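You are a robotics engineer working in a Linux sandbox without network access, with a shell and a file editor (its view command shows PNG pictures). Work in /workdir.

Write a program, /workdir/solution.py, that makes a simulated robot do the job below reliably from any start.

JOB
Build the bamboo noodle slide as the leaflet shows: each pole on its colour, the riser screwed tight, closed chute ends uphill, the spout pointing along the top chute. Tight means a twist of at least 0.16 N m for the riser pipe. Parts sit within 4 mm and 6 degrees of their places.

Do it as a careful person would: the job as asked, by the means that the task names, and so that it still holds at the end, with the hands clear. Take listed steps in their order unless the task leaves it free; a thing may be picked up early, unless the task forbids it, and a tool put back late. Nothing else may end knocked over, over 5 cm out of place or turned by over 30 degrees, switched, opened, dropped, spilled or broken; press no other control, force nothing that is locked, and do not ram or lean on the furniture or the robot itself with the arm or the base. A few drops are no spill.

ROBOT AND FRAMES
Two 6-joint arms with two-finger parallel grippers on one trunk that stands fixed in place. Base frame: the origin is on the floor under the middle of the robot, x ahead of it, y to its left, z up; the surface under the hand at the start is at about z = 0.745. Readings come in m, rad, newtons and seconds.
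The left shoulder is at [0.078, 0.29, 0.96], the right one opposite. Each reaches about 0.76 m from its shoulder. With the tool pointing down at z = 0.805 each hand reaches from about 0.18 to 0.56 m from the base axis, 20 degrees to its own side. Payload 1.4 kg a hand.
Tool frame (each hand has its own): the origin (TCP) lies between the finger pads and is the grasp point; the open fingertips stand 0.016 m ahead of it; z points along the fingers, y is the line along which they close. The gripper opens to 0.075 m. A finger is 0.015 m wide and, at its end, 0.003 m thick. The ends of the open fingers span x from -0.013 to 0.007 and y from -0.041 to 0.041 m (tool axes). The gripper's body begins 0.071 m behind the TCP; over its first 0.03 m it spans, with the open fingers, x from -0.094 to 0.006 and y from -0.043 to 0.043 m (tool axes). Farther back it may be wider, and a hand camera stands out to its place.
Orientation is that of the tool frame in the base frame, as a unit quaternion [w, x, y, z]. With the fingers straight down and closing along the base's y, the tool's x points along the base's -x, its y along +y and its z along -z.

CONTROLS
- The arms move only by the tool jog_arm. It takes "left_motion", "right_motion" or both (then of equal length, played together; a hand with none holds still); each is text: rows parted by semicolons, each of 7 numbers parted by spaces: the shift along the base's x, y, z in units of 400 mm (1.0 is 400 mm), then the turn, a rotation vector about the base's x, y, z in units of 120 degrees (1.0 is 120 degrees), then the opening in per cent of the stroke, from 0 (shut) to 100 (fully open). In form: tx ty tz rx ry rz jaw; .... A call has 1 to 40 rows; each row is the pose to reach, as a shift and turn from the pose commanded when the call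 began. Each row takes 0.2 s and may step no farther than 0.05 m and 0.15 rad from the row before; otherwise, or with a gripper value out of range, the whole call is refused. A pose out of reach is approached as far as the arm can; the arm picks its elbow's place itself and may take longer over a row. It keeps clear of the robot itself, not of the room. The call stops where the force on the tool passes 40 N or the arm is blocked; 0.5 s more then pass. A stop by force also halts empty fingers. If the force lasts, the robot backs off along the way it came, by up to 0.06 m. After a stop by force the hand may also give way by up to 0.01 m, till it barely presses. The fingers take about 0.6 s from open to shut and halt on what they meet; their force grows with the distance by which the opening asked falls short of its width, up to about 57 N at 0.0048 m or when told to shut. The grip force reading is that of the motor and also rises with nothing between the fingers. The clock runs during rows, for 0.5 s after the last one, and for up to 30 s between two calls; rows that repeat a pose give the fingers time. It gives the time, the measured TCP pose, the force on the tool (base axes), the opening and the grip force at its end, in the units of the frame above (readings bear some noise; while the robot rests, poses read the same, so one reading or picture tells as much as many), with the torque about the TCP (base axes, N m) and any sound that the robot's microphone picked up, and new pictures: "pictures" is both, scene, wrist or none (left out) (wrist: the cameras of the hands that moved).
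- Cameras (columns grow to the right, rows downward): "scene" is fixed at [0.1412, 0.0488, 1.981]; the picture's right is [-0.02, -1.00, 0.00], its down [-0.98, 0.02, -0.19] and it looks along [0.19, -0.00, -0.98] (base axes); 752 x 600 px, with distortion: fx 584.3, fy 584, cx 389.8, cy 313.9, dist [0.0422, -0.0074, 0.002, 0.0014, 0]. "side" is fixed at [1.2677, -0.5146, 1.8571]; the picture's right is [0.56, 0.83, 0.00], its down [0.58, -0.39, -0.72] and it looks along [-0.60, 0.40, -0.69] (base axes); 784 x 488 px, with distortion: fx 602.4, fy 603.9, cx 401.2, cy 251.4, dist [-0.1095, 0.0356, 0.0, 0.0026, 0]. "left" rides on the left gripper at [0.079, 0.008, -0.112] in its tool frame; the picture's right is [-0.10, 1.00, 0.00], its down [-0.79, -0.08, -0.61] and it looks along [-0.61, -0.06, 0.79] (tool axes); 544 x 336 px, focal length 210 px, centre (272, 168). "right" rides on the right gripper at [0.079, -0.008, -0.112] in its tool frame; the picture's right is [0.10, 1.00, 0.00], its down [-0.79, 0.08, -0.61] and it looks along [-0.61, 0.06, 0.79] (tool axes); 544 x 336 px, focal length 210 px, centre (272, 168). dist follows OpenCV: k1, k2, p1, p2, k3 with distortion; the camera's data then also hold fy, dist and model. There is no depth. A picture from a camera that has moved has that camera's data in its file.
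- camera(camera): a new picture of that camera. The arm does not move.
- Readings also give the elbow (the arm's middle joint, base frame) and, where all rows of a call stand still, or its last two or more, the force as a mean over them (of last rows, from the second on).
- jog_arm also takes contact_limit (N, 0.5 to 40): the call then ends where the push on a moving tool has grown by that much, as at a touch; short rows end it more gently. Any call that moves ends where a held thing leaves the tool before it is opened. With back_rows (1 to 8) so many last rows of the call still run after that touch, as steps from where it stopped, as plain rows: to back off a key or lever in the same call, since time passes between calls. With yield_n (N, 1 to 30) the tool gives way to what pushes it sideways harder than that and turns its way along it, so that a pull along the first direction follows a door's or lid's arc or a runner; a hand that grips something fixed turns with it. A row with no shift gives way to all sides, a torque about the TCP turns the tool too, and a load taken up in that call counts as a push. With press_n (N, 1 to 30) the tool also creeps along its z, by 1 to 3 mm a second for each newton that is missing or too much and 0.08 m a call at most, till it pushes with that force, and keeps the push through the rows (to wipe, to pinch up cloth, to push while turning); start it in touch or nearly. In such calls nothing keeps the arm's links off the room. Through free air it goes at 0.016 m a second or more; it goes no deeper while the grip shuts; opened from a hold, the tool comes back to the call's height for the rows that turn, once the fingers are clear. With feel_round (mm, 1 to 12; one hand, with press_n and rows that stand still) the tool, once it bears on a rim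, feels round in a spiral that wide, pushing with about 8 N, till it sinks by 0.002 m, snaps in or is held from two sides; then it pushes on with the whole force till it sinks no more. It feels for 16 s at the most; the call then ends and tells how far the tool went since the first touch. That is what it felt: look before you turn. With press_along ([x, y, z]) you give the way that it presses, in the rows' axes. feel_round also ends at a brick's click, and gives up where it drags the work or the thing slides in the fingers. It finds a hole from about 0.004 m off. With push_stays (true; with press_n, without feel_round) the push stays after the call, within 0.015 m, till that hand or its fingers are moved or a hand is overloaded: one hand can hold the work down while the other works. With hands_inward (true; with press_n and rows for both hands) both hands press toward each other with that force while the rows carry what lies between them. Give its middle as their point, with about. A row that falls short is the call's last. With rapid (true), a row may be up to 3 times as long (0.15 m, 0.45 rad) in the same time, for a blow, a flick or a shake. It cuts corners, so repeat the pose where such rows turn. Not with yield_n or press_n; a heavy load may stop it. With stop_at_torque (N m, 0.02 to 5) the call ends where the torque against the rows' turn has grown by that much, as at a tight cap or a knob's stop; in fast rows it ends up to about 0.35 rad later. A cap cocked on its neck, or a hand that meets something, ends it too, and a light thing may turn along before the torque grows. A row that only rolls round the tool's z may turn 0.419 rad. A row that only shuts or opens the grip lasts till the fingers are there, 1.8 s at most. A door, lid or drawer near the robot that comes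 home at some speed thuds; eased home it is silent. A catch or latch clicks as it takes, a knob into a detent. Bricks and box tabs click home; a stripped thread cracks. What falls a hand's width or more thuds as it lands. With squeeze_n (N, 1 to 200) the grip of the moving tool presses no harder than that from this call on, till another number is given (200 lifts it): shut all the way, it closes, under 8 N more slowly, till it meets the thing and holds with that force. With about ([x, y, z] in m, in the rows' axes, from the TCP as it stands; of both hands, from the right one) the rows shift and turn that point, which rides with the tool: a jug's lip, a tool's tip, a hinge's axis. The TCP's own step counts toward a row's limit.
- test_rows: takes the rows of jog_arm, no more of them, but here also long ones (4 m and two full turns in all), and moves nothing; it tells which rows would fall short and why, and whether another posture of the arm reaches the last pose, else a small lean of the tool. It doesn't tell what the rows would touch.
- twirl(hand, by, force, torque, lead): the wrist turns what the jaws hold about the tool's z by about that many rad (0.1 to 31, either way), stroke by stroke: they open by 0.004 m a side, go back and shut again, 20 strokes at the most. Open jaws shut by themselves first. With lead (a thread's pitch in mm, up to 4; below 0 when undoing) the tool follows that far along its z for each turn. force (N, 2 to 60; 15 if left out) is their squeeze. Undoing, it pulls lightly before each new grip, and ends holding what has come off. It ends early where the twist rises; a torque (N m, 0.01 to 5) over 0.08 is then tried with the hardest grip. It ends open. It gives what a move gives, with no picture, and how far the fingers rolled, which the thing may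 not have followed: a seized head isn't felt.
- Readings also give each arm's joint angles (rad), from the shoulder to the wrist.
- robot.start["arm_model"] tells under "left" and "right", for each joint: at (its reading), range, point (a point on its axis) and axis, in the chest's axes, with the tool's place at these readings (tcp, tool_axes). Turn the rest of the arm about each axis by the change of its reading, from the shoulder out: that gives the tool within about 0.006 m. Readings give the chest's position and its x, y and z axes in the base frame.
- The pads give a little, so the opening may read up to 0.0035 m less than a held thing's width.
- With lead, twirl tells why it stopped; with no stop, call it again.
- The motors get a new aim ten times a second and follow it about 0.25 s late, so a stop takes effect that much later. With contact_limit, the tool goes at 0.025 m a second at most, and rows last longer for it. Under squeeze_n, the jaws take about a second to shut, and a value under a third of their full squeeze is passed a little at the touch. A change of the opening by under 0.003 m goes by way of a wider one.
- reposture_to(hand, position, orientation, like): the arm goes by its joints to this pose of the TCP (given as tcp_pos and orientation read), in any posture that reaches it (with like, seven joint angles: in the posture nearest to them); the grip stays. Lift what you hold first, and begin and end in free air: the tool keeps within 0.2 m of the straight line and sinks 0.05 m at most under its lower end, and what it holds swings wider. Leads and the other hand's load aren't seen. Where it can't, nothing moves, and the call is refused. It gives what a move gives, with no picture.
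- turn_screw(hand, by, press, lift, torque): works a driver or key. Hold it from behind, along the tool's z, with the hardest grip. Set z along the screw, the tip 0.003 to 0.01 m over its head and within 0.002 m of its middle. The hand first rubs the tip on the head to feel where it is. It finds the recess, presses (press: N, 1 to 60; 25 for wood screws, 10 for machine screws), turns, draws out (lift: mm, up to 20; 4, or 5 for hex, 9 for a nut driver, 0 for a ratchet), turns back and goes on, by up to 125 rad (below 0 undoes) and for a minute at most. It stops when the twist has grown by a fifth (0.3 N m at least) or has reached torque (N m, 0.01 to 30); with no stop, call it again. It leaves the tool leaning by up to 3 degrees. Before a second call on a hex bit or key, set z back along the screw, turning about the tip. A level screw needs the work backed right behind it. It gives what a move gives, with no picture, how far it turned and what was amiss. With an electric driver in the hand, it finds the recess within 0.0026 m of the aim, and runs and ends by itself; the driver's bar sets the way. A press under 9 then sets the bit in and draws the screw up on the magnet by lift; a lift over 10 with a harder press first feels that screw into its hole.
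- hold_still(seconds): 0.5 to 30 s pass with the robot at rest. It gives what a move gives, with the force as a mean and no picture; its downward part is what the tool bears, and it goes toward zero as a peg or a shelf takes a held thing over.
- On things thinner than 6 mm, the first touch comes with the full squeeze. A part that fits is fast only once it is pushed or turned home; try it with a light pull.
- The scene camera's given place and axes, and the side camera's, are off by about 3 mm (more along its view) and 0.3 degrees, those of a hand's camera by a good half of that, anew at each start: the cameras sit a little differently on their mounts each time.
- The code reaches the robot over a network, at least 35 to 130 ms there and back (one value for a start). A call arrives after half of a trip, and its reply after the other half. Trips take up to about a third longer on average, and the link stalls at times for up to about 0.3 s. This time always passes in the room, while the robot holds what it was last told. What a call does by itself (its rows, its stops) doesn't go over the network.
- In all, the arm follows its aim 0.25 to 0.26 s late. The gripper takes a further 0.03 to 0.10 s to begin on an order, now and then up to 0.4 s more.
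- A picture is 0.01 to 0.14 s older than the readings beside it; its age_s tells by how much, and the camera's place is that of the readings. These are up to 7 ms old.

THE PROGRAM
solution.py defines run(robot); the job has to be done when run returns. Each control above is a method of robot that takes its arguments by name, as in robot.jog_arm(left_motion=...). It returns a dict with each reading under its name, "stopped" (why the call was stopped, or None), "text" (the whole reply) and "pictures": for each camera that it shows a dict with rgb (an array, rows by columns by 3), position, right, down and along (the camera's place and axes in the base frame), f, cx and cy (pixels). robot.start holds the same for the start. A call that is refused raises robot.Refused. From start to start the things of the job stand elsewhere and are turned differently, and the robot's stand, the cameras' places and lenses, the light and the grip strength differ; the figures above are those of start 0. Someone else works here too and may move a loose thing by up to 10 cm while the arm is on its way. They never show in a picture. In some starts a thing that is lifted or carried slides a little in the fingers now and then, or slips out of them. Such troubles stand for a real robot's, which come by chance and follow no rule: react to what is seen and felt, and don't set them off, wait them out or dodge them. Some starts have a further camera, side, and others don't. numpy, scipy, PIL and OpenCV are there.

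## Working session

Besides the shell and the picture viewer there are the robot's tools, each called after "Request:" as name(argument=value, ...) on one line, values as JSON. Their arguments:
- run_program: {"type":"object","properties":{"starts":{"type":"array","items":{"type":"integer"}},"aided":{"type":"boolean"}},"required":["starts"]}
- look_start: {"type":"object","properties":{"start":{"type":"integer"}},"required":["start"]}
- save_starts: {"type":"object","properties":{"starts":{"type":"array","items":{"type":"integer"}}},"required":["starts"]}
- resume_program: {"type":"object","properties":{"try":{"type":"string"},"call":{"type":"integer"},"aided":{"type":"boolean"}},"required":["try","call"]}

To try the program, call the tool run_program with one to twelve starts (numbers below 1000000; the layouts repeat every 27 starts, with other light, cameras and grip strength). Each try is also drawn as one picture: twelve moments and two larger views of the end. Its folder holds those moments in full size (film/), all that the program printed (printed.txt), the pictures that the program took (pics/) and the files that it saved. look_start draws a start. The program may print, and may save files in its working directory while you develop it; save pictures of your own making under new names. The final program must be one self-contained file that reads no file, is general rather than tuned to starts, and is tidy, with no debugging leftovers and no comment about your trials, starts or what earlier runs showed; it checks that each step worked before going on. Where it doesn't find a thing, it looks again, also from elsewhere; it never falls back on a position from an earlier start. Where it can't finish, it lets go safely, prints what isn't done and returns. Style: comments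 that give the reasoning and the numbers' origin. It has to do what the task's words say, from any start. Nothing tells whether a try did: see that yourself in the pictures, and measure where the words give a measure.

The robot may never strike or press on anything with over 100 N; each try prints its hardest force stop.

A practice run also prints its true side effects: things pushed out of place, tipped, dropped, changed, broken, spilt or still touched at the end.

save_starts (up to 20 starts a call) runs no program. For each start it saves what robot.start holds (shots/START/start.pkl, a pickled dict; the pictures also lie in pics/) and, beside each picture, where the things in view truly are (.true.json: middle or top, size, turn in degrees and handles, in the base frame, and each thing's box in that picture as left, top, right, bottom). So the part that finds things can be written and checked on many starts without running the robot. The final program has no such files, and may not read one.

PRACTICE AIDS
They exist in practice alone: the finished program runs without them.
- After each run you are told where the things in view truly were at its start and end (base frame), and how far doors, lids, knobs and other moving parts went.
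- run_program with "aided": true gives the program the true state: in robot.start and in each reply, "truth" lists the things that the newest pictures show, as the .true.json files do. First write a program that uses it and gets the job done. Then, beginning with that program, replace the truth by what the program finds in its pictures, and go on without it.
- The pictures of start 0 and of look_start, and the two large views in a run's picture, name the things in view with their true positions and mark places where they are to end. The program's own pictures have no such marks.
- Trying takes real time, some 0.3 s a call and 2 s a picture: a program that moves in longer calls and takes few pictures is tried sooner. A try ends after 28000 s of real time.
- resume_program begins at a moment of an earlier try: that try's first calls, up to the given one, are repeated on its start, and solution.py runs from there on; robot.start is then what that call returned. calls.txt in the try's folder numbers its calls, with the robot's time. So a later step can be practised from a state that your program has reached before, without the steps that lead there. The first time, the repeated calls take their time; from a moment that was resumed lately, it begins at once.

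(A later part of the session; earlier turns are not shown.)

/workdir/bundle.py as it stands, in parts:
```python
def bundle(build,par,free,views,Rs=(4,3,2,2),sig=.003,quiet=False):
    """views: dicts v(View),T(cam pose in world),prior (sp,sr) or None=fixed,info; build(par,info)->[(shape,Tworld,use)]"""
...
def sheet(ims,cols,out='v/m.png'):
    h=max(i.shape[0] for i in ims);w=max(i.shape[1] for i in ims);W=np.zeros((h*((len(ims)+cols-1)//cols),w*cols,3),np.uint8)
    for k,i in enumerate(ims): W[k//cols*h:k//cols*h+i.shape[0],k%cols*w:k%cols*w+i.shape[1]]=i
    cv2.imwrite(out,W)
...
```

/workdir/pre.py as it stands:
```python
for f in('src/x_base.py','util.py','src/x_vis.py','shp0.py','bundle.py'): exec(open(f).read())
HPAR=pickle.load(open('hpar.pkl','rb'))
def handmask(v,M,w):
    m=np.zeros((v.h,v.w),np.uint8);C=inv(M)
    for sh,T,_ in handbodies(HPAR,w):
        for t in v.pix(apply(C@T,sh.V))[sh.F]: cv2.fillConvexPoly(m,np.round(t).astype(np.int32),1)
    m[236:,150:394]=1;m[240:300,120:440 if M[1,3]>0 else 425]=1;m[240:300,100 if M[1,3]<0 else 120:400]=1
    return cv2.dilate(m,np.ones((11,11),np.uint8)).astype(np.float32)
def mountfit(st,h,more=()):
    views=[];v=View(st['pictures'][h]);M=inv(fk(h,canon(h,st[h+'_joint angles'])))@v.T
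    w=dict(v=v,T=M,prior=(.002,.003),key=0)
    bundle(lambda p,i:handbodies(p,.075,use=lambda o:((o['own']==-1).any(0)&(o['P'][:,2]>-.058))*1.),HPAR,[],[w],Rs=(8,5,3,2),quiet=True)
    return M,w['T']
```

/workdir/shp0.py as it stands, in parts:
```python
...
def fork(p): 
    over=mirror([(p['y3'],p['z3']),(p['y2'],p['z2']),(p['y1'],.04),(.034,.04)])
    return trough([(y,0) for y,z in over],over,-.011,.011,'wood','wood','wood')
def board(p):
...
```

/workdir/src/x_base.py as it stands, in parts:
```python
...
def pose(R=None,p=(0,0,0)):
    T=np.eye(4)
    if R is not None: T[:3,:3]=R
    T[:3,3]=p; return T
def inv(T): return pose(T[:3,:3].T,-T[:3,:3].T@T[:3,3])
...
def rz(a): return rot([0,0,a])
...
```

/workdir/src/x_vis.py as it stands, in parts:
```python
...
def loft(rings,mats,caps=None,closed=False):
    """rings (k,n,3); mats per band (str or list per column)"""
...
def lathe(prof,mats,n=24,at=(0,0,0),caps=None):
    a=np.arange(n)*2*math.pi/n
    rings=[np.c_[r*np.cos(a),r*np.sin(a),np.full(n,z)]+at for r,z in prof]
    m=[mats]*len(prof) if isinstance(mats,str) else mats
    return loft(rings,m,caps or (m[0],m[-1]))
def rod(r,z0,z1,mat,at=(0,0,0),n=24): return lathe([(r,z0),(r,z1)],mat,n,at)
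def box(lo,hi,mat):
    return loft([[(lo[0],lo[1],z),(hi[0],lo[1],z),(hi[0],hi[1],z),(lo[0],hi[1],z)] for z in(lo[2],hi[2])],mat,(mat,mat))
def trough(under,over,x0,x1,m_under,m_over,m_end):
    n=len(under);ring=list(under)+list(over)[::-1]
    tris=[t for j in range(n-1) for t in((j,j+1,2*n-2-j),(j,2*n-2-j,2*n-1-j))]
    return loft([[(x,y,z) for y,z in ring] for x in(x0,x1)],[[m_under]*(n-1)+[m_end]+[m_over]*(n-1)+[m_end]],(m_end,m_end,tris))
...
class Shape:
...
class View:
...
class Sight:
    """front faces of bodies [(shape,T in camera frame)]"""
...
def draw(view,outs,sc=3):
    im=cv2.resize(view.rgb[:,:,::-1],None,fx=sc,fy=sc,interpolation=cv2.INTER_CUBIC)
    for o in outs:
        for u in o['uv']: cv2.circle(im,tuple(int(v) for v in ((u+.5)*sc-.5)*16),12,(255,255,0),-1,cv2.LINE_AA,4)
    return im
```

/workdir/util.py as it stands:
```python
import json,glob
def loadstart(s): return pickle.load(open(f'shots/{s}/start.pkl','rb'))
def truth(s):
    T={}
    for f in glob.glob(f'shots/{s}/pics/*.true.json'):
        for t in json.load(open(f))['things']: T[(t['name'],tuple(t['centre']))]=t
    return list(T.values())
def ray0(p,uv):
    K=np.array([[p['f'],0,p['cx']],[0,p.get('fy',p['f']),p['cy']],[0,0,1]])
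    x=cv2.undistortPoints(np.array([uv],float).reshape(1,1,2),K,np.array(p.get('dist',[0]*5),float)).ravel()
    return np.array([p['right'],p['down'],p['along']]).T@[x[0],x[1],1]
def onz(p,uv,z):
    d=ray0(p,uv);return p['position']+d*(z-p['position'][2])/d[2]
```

```bash
cd /workdir; cat >> shp0.py <<'E'
QPAR=dict(pr=.014,br=.015,b0=.008,b1=.024,tr=.005,th=.014,rr=.0155,rl=.245,rf=.02,rtr=.0065,rth=.016,rkx=.055,rky=.085,
 tr0=.0645,tr1=.0645,tri=.058,trf=.058,tf=.006,h0=.012,h1=.034,hw=.002,sr=.068,sri=.054,sh=.024,st=.005,sb=.056,sf=.003,sfr=.052,
 nr=.006,nz0=.024,nz1=.022,nl=.069,cy=.025,cyi=.021,cz=.004,cw=.005,cwz=.023,cry=.025)
PL=dict(red=.086,blue=.143,white=.132,yellow=.209,black=.189)
def pole(p,c):
    L=PL[c]-p['th'];r=p['pr'];b=p['br']
    return Shape(lathe([(r,0),(r,L-p['b1']),(b,L-p['b1']+1e-4),(b,L-p['b0']-1e-4),(r,L-p['b0']),(r,L)],['green',c,c,c,'green'],caps=('pith','pith')),rod(p['tr'],L,PL[c],'wood'))
def riser(p): return Shape(lathe([(p['rr'],0),(p['rr'],p['rf']),(p['rr'],p['rl'])],['brass','green'],caps=('brass','green')),rod(p['rtr'],p['rl'],p['rl']+p['rth'],'brass'))
def rack(p): return Shape(box((-p['rkx'],-p['rky'],0),(p['rkx'],p['rky'],.02),'rack'))
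def tub(p):
    r=lambda z:p['tr0']+(p['tr1']-p['tr0'])*z/.048
    zs=[0,p['h0']-p['hw'],p['h0']+p['hw'],p['h1']-p['hw'],p['h1']+p['hw'],.048]
    return Shape(lathe([(r(z),z) for z in zs]+[(p['tri'],.048),(p['trf'],p['tf'])],['wood','hoop','wood','hoop','wood','wood','wood'],40))
def strainer(p): return Shape(lathe([(p['sb'],0),(p['sb'],p['sh']-p['st']),(p['sr'],p['sh']-p['st']),(p['sr'],p['sh']),(p['sri'],p['sh']),(p['sfr'],p['sf'])],'wicker',40))
def spout(p):
    a=np.arange(12)*math.pi/6
    return Shape(lathe([(.016,0),(.016,.034)],['green'],caps=('green','pith')),loft([[(x,p['nr']*math.cos(t),z+p['nr']*math.sin(t)) for t in a] for x,z in((.012,p['nz0']),(p['nl'],p['nz1']))],'green',('green','green')))
def chute(p,L):
    a=np.linspace(-math.pi/2,math.pi/2,11)
    un=[(p['cy']*math.sin(t),.024-.024*math.cos(t)) for t in a];ov=[(p['cyi']*math.sin(t),.024-(.024-p['cz'])*math.cos(t)) for t in a]
    wall=[(y,min(z,p['cwz']-1e-4)) for y,z in ov]
    return Shape(trough(un,ov,-L/2,L/2,'green','cane','cane'),trough(wall,[(y,p['cwz']) for y,z in ov],-L/2+1e-4,-L/2+p['cw'],'wicker','wicker','wicker'))
CL={'short':.19,'medium':.27,'long':.3}
E
cat > t2.py <<'E'
exec(open('pre.py').read())
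PAR,old=pickle.load(open('cal.pkl','rb'));PAR['h']=.018
views=[];par=dict(QPAR);things={};k=0
for s in(21,4,8):
    log=pickle.load(open(f'runs/005_start{s}/log.pkl','rb'))
    for l in log:
        if l['tag'] in('cal','back') and l['r'].get('pictures'):
            w=old[k];k+=1
            if w['inl']<.87 or w['tag']!='cal': continue
            v=View(l['r']['pictures']['left']);views.append(dict(v=v,T=w['B']@w['T'],prior=(.0005,.002),key=s,B=w['B'],mask=handmask(v,w['M'],.075)))
    T=[]
    for i,t in enumerate(truth(s)):
        n=t['name'].split();x,y=t['centre'][:2];a=math.radians(t['yaw'])
        if n[-1]=='board': continue
        if n[-1]=='spout': x-=.0265*math.cos(a);y-=.0265*math.sin(a)
        T.append((n,f'{s}_{i}',t['foot_top_z'][0]));par.update({f'{s}_{i}x':x,f'{s}_{i}y':y,f'{s}_{i}a':a})
    tr={t['name'].split()[0]:np.array(t['centre']) for t in truth(s)}
    sc=loadstart(s)['pictures']['scene']
    hsv=cv2.cvtColor(sc['rgb'],cv2.COLOR_RGB2HSV)
    extra={'riser':((tr['yellow']+tr['black'])/2,.765),'rack':((tr['yellow']+tr['black']+tr['blue']+tr['white'])/4,.745),'strainer':(onz(sc,{21:(520,480),4:(276,369),8:(196,181)}[s],.768),.745)}
    d=tr['blue']-tr['white']
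    for n,(c,z) in extra.items():
        T.append(([n],f'{s}_{n}',z));par.update({f'{s}_{n}x':c[0],f'{s}_{n}y':c[1],f'{s}_{n}a':math.atan2(d[1],d[0])-math.pi/2})
    things[s]=T
memo={}
def build(p,w):
    key=tuple(p[k] for k in QPAR)
    if key not in memo: memo[key]=dict(board=board(PAR),fork=Shape(fork(PAR)),tub=tub(p),strainer=strainer(p),riser=riser(p),rack=rack(p),spout=spout(p),**{c:pole(p,c) for c in PL},**{c:chute(p,L) for c,L in CL.items()})
    S=memo[key]
    return [(S['board'],w['B'],True)]+[(S[n[0] if n[0] in S else n[-1]],pose(rz(p[k+'a']),(p[k+'x'],p[k+'y'],z)),True) for n,k,z in things[w['key']]]
if __name__=='__main__':
    poses=[k for k in par if k not in QPAR]
    import io,contextlib
    par=bundle(build,par,poses,views[::2],Rs=(6,4),quiet=True,sig=.01)
    par=bundle(build,par,list(QPAR),views,Rs=(4,3),quiet=True)
    par=bundle(build,par,poses,views[::2],Rs=(3,),quiet=True,sig=.01)
    par=bundle(build,par,list(QPAR),views,Rs=(3,2,2))
    pickle.dump(par,open('qpar.pkl','wb'))
    best=sorted(views,key=lambda w:-w['n'])
    sheet([draw(w['v'],w['O'],3.3) for w in best[:1]+best[9:10]],1)
E
time python3 t2.py
```

```text
pr=14.59(0.04) br=15.46(0.08) b0=6.87(0.07) b1=24.13(0.08) tr=4.66(0.08) th=13.53(0.06) rr=15.55(0.07) rl=245.97(0.71) rf=23.46(0.38) rtr=7.50(0.72) rth=15.79(0.80) rkx=54.28(0.10) rky=84.65(0.12) tr0=64.41(0.09) tr1=66.32(0.05) tri=60.39(0.05) trf=60.66(0.48) tf=5.53(0.36) h0=12.82(0.10) h1=35.35(0.07) hw=2.09(0.04) sr=67.80(0.06) sri=53.42(0.07) sh=22.88(0.08) st=0.07(0.10) sb=49.85(0.10) sf=5.94(0.11) sfr=52.16(0.10) nr=5.37(0.30) nz0=16.63(0.82) nz1=23.92(0.75) nl=65.30(1.02) cy=26.34(0.02) cyi=20.67(0.02) cz=2.31(0.22) cw=7.62(0.09) cwz=21.82(0.11) cry=25.00(3.00)
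res 0.22466878925186143 inl 0.8479286837965391
real	0m36.121s
user	0m36.891s
sys	0m0.483s
```

View /workdir/v/m.png

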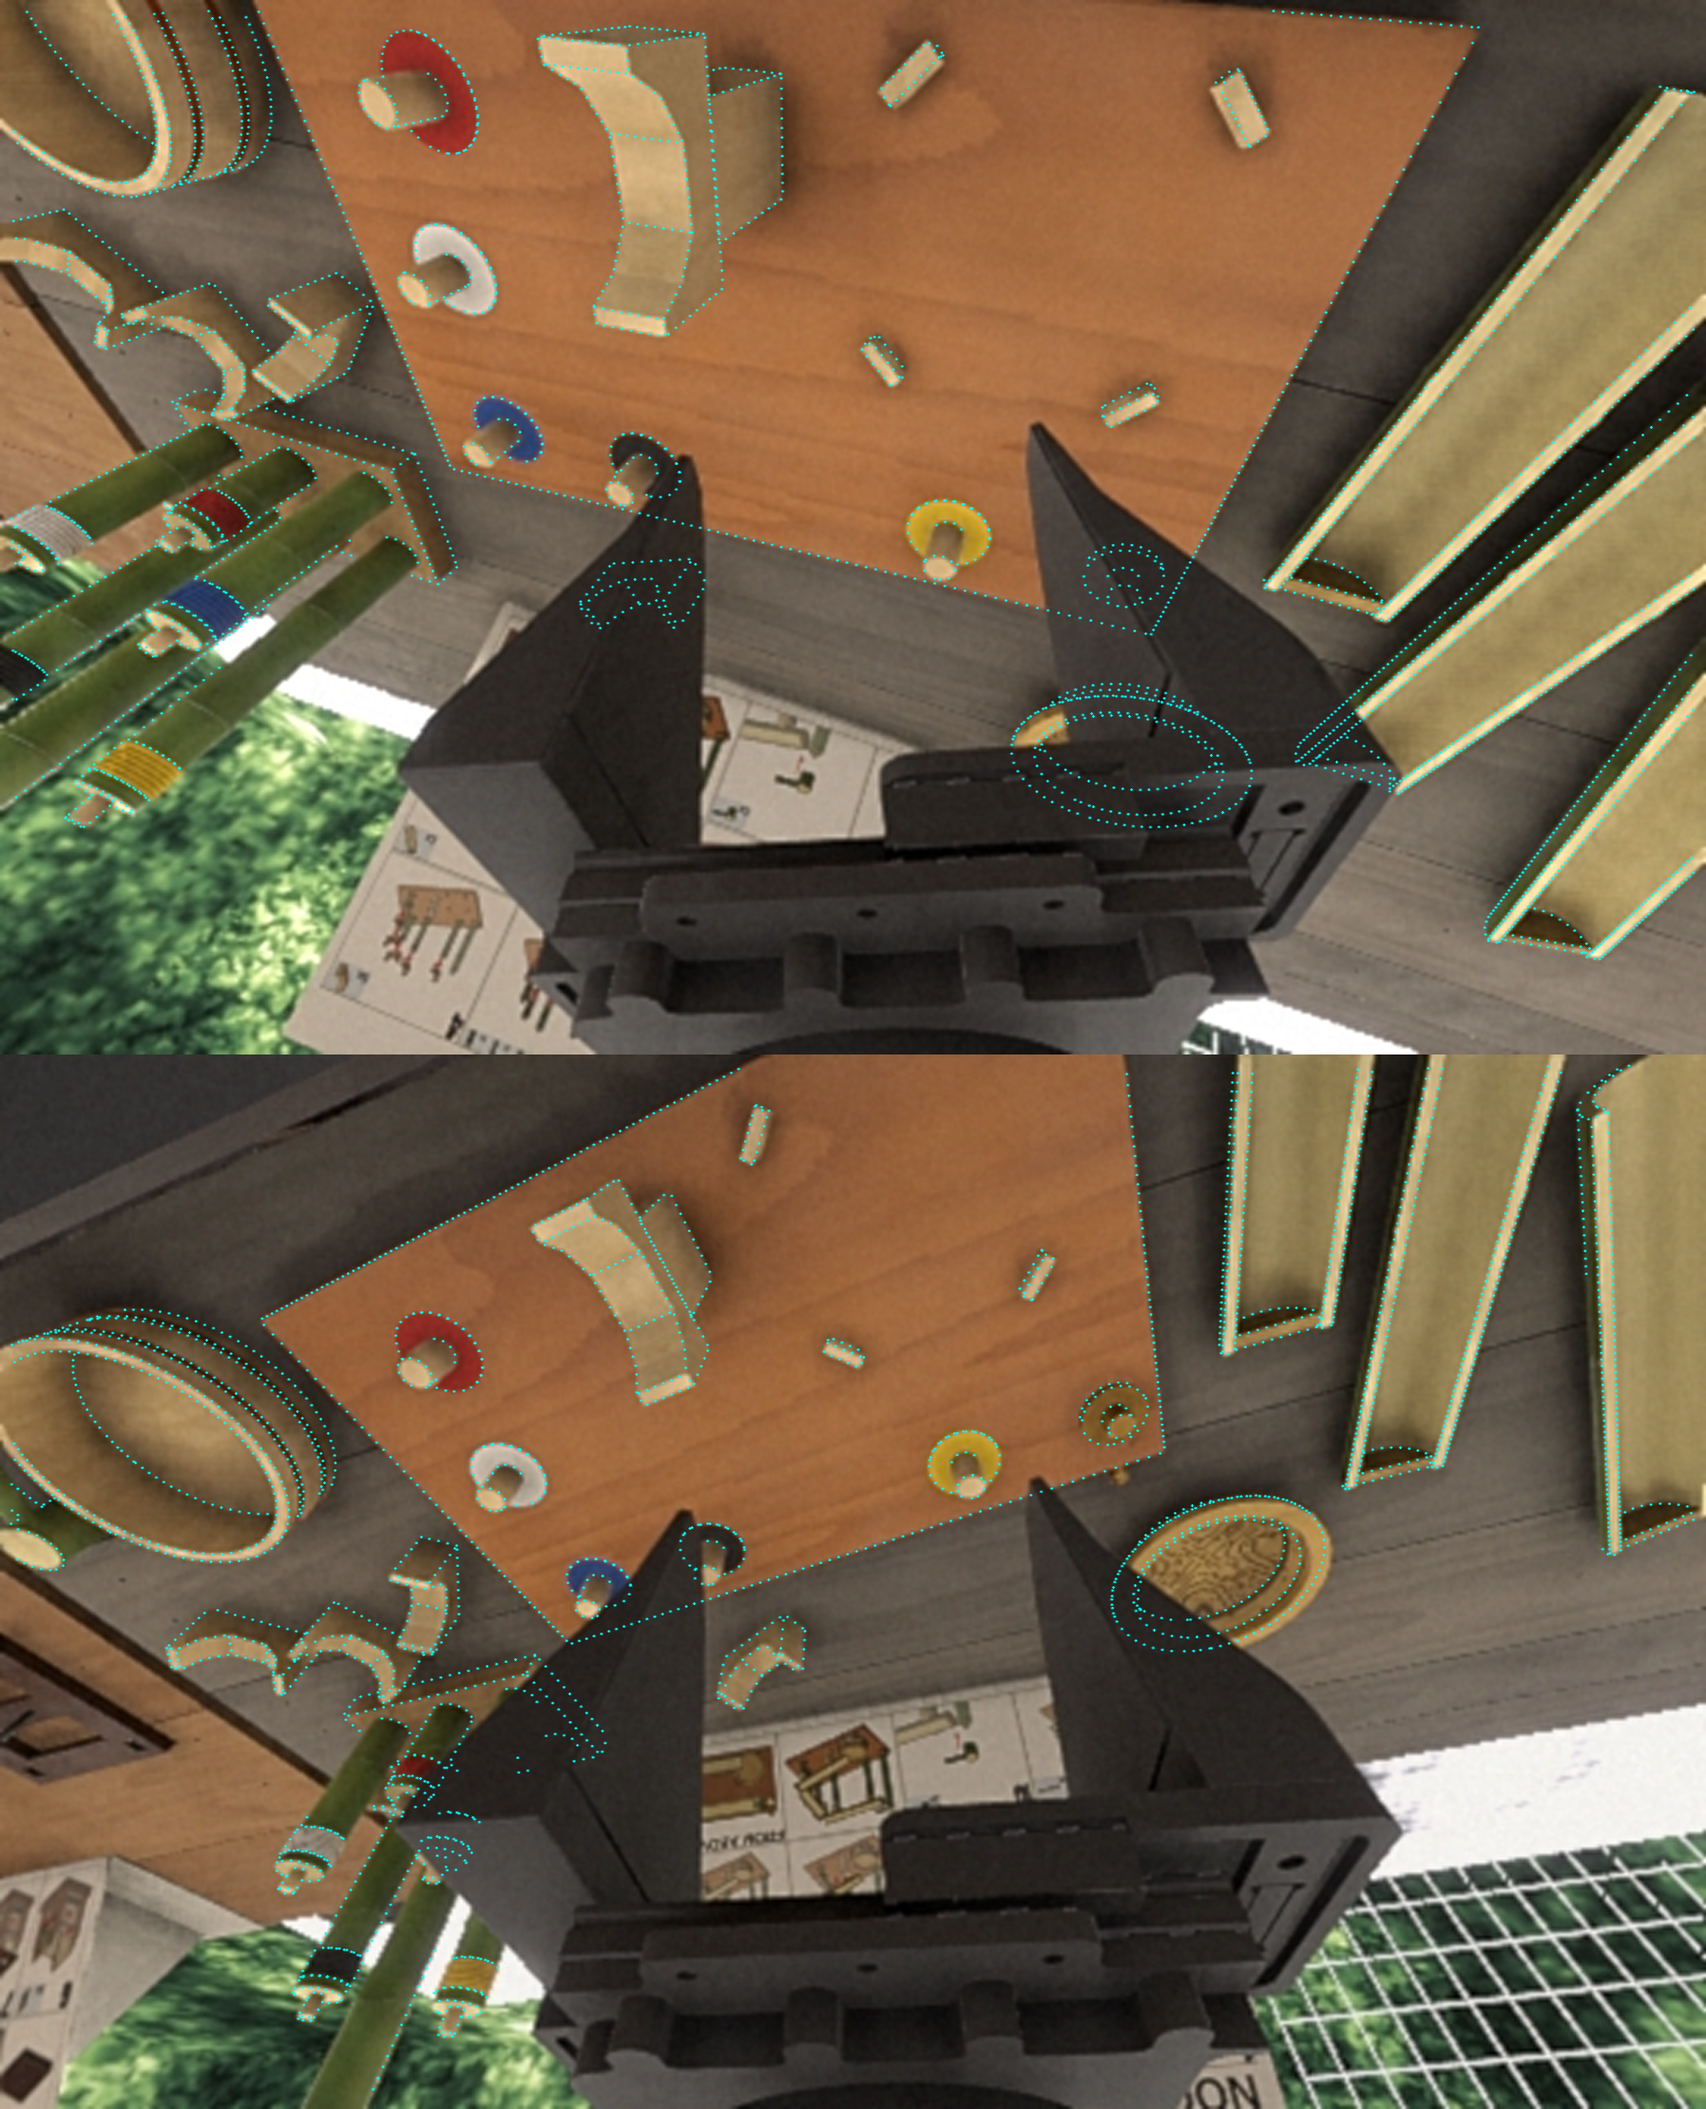

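```bash
cd /workdir; cat > t.py <<'E'
__name__='x'
exec(open('t2.py').read())
par=pickle.load(open('qpar.pkl','rb'))
import collections
def labels(v,B,Tc,step=2):
    S=Sight([(sh,inv(Tc)@T) for sh,T,_ in B]+[(Shape(box((.22,-.35,.7),(.6,.7,.745),'table')),inv(Tc))])
    u,w=np.meshgrid(np.arange(0,v.w,step),np.arange(0,v.h,step));uv=np.stack([u,w],-1).reshape(-1,2).astype(float)
    K=np.array([[v.f[0],0,v.c[0]],[0,v.f[1],v.c[1]],[0,0,1]]);xy=cv2.undistortPoints(uv[:,None],K,v.k)[:,0]
    m=np.concatenate([S.hit(xy[i:i+2000])[1] for i in range(0,len(xy),2000)]).reshape(u.shape).astype(np.uint8)
    k=np.ones((3,3),np.uint8);m[cv2.erode(m,k)!=cv2.dilate(m,k)]=0
    return m,v.img[::step,::step]
acc=collections.defaultdict(list);tabs=[]
def add(v,m,img,tag):
    t=np.median(img[m==1],0);b=np.median(img[m==2],0);tabs.append((tag,t,b))
    for k in range(1,len(MATS)):
        if (m==k).sum()>3:
            c=np.log((img[m==k]+4)/(t+4));acc[k].append(c[np.random.randint(len(c),size=200)])
for w in views[::3]:
    m,img=labels(w['v'],build(par,w),w['T']);m[w['mask'][::2,::2]>0]=0
    add(w['v'],m,img,'w%d'%w['key'])
for s in(21,4,8):
    log=pickle.load(open(f'runs/005_start{s}/log.pkl','rb'));v=View([l for l in log if l['tag']=='clear'][0]['r']['pictures']['scene'])
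    w=dict(v=v,T=v.T,prior=(.005,.01),key=s,B=[w['B'] for w in views if w['key']==s][0]);bundle(build,par,[],[w],Rs=(5,3,2),quiet=True)
    m,img=labels(v,build(par,w),w['T'],1);add(v,m,img,'s%d'%s);print(w['res'],w['inl'])
for t in tabs: print(t[0],t[1],t[2],end=' | ')
print()
for k,a in sorted(acc.items()):
    c=np.vstack(a);f=np.c_[c[:,0]-c[:,1],c[:,1]-c[:,2],c[:,1]]
    print('%-7s'%MATS[k],len(a),*[np.percentile(f[:,i],[5,25,50,75,95]).round(2) for i in range(3)])
E
time python3 t.py
```

```text
0.2680282676593634 0.8288250211327134
0.16284730541635256 0.8777598276790523
0.305392173874112 0.7912132204756147
w21 [99. 90. 78.] [162. 106.  62.] | w21 [92. 83. 71.] [156. 101.  59.] | w21 [97. 88. 76.] [154. 100.  58.] | w21 [93. 84. 73.] [153.  99.  57.] | w21 [94. 85. 72.] [157. 102.  59.] | w21 [89. 81. 70.] [155. 102.  61.] | w21 [91. 82. 71.] [156. 102.  61.] | w4 [92. 83. 72.] [169. 110.  68.] | w4 [96. 85. 74.] [170. 110.  67.] | w4 [77. 68. 59.] [147.  95.  58.] | w4 [93. 82. 71.] [154.  99.  59.] | w4 [83. 74. 65.] [144.  92.  56.] | w4 [94. 84. 73.] [158. 102.  62.] | w4 [88. 78. 69.] [157. 102.  64.] | w4 [85. 76. 66.] [152.  99.  61.] | w8 [106. 103.  95.] [180. 126.  82.] | w8 [107. 104.  97.] [175. 122.  79.] | w8 [109.  105.5  99. ] [170. 118.  75.] | w8 [103.  99.  92.] [176. 123.  79.] | w8 [108. 104.  97.] [175. 121.  77.] | w8 [101.  97.  90.] [162. 112.  72.] | w8 [116. 112. 105.] [189. 132.  85.] | w8 [102.  99.  92.] [171. 119.  76.] | s21 [103.  96.  85.] [164. 109.  68.] | s4 [63. 56. 47.] [102.  64.  36.] | s8 [88. 82. 75.] [146.  96.  61.] | 
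table   26 [-0.03 -0.01 -0.    0.01  0.03] [-0.03 -0.01 -0.    0.01  0.04] [-0.44 -0.1   0.    0.07  0.17]
board   26 [0.29 0.31 0.32 0.33 0.35] [0.3  0.33 0.35 0.37 0.41] [0.02 0.12 0.18 0.23 0.3 ]
wood    26 [0.05 0.08 0.11 0.13 0.16] [0.17 0.22 0.25 0.28 0.34] [-0.18  0.11  0.32  0.51  0.73]
red     17 [0.97 1.02 1.06 1.08 1.12] [-0.01  0.02  0.04  0.08  0.17] [-1.21 -0.76 -0.69 -0.64 -0.52]
white   18 [-0.05 -0.04 -0.04 -0.03 -0.02] [-0.05 -0.04 -0.03 -0.03  0.01] [0.43 0.62 0.69 0.73 0.79]
blue    16 [-0.54 -0.5  -0.48 -0.43 -0.34] [-0.67 -0.65 -0.63 -0.62 -0.58] [-0.57 -0.46 -0.35 -0.26 -0.18]
black   24 [-0.07 -0.04 -0.02  0.01  0.07] [-0.09 -0.06 -0.03 -0.    0.07] [-1.02 -0.83 -0.79 -0.73 -0.6 ]
yellow  26 [0.1  0.12 0.12 0.13 0.15] [1.01 1.14 1.19 1.24 1.34] [0.26 0.42 0.49 0.55 0.64]
brass   21 [-0.22  0.17  0.21  0.25  0.41] [0.48 0.55 0.6  0.71 1.3 ] [-0.59 -0.11  0.08  0.23  0.39]
green   22 [-0.24 -0.21 -0.18 -0.14 -0.09] [0.4  0.52 0.58 0.63 0.71] [-0.63 -0.38 -0.22 -0.08  0.16]
cane    14 [-0.01  0.01  0.02  0.04  0.06] [0.17 0.24 0.27 0.29 0.32] [0.18 0.36 0.45 0.58 0.86]
pith    7 [-0.02 -0.01  0.01  0.02  0.04] [0.18 0.19 0.21 0.24 0.26] [0.51 0.67 0.79 0.9  1.  ]
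rack    20 [0.12 0.14 0.16 0.18 0.21] [0.24 0.28 0.31 0.34 0.4 ] [-0.47 -0.3  -0.06  0.07  0.21]
wicker  19 [0.1  0.12 0.14 0.17 0.22] [0.29 0.37 0.43 0.52 0.72] [-0.67 -0.12  0.14  0.36  0.57]
real	0m3.259s
user	0m3.124s
sys	0m0.246s
```

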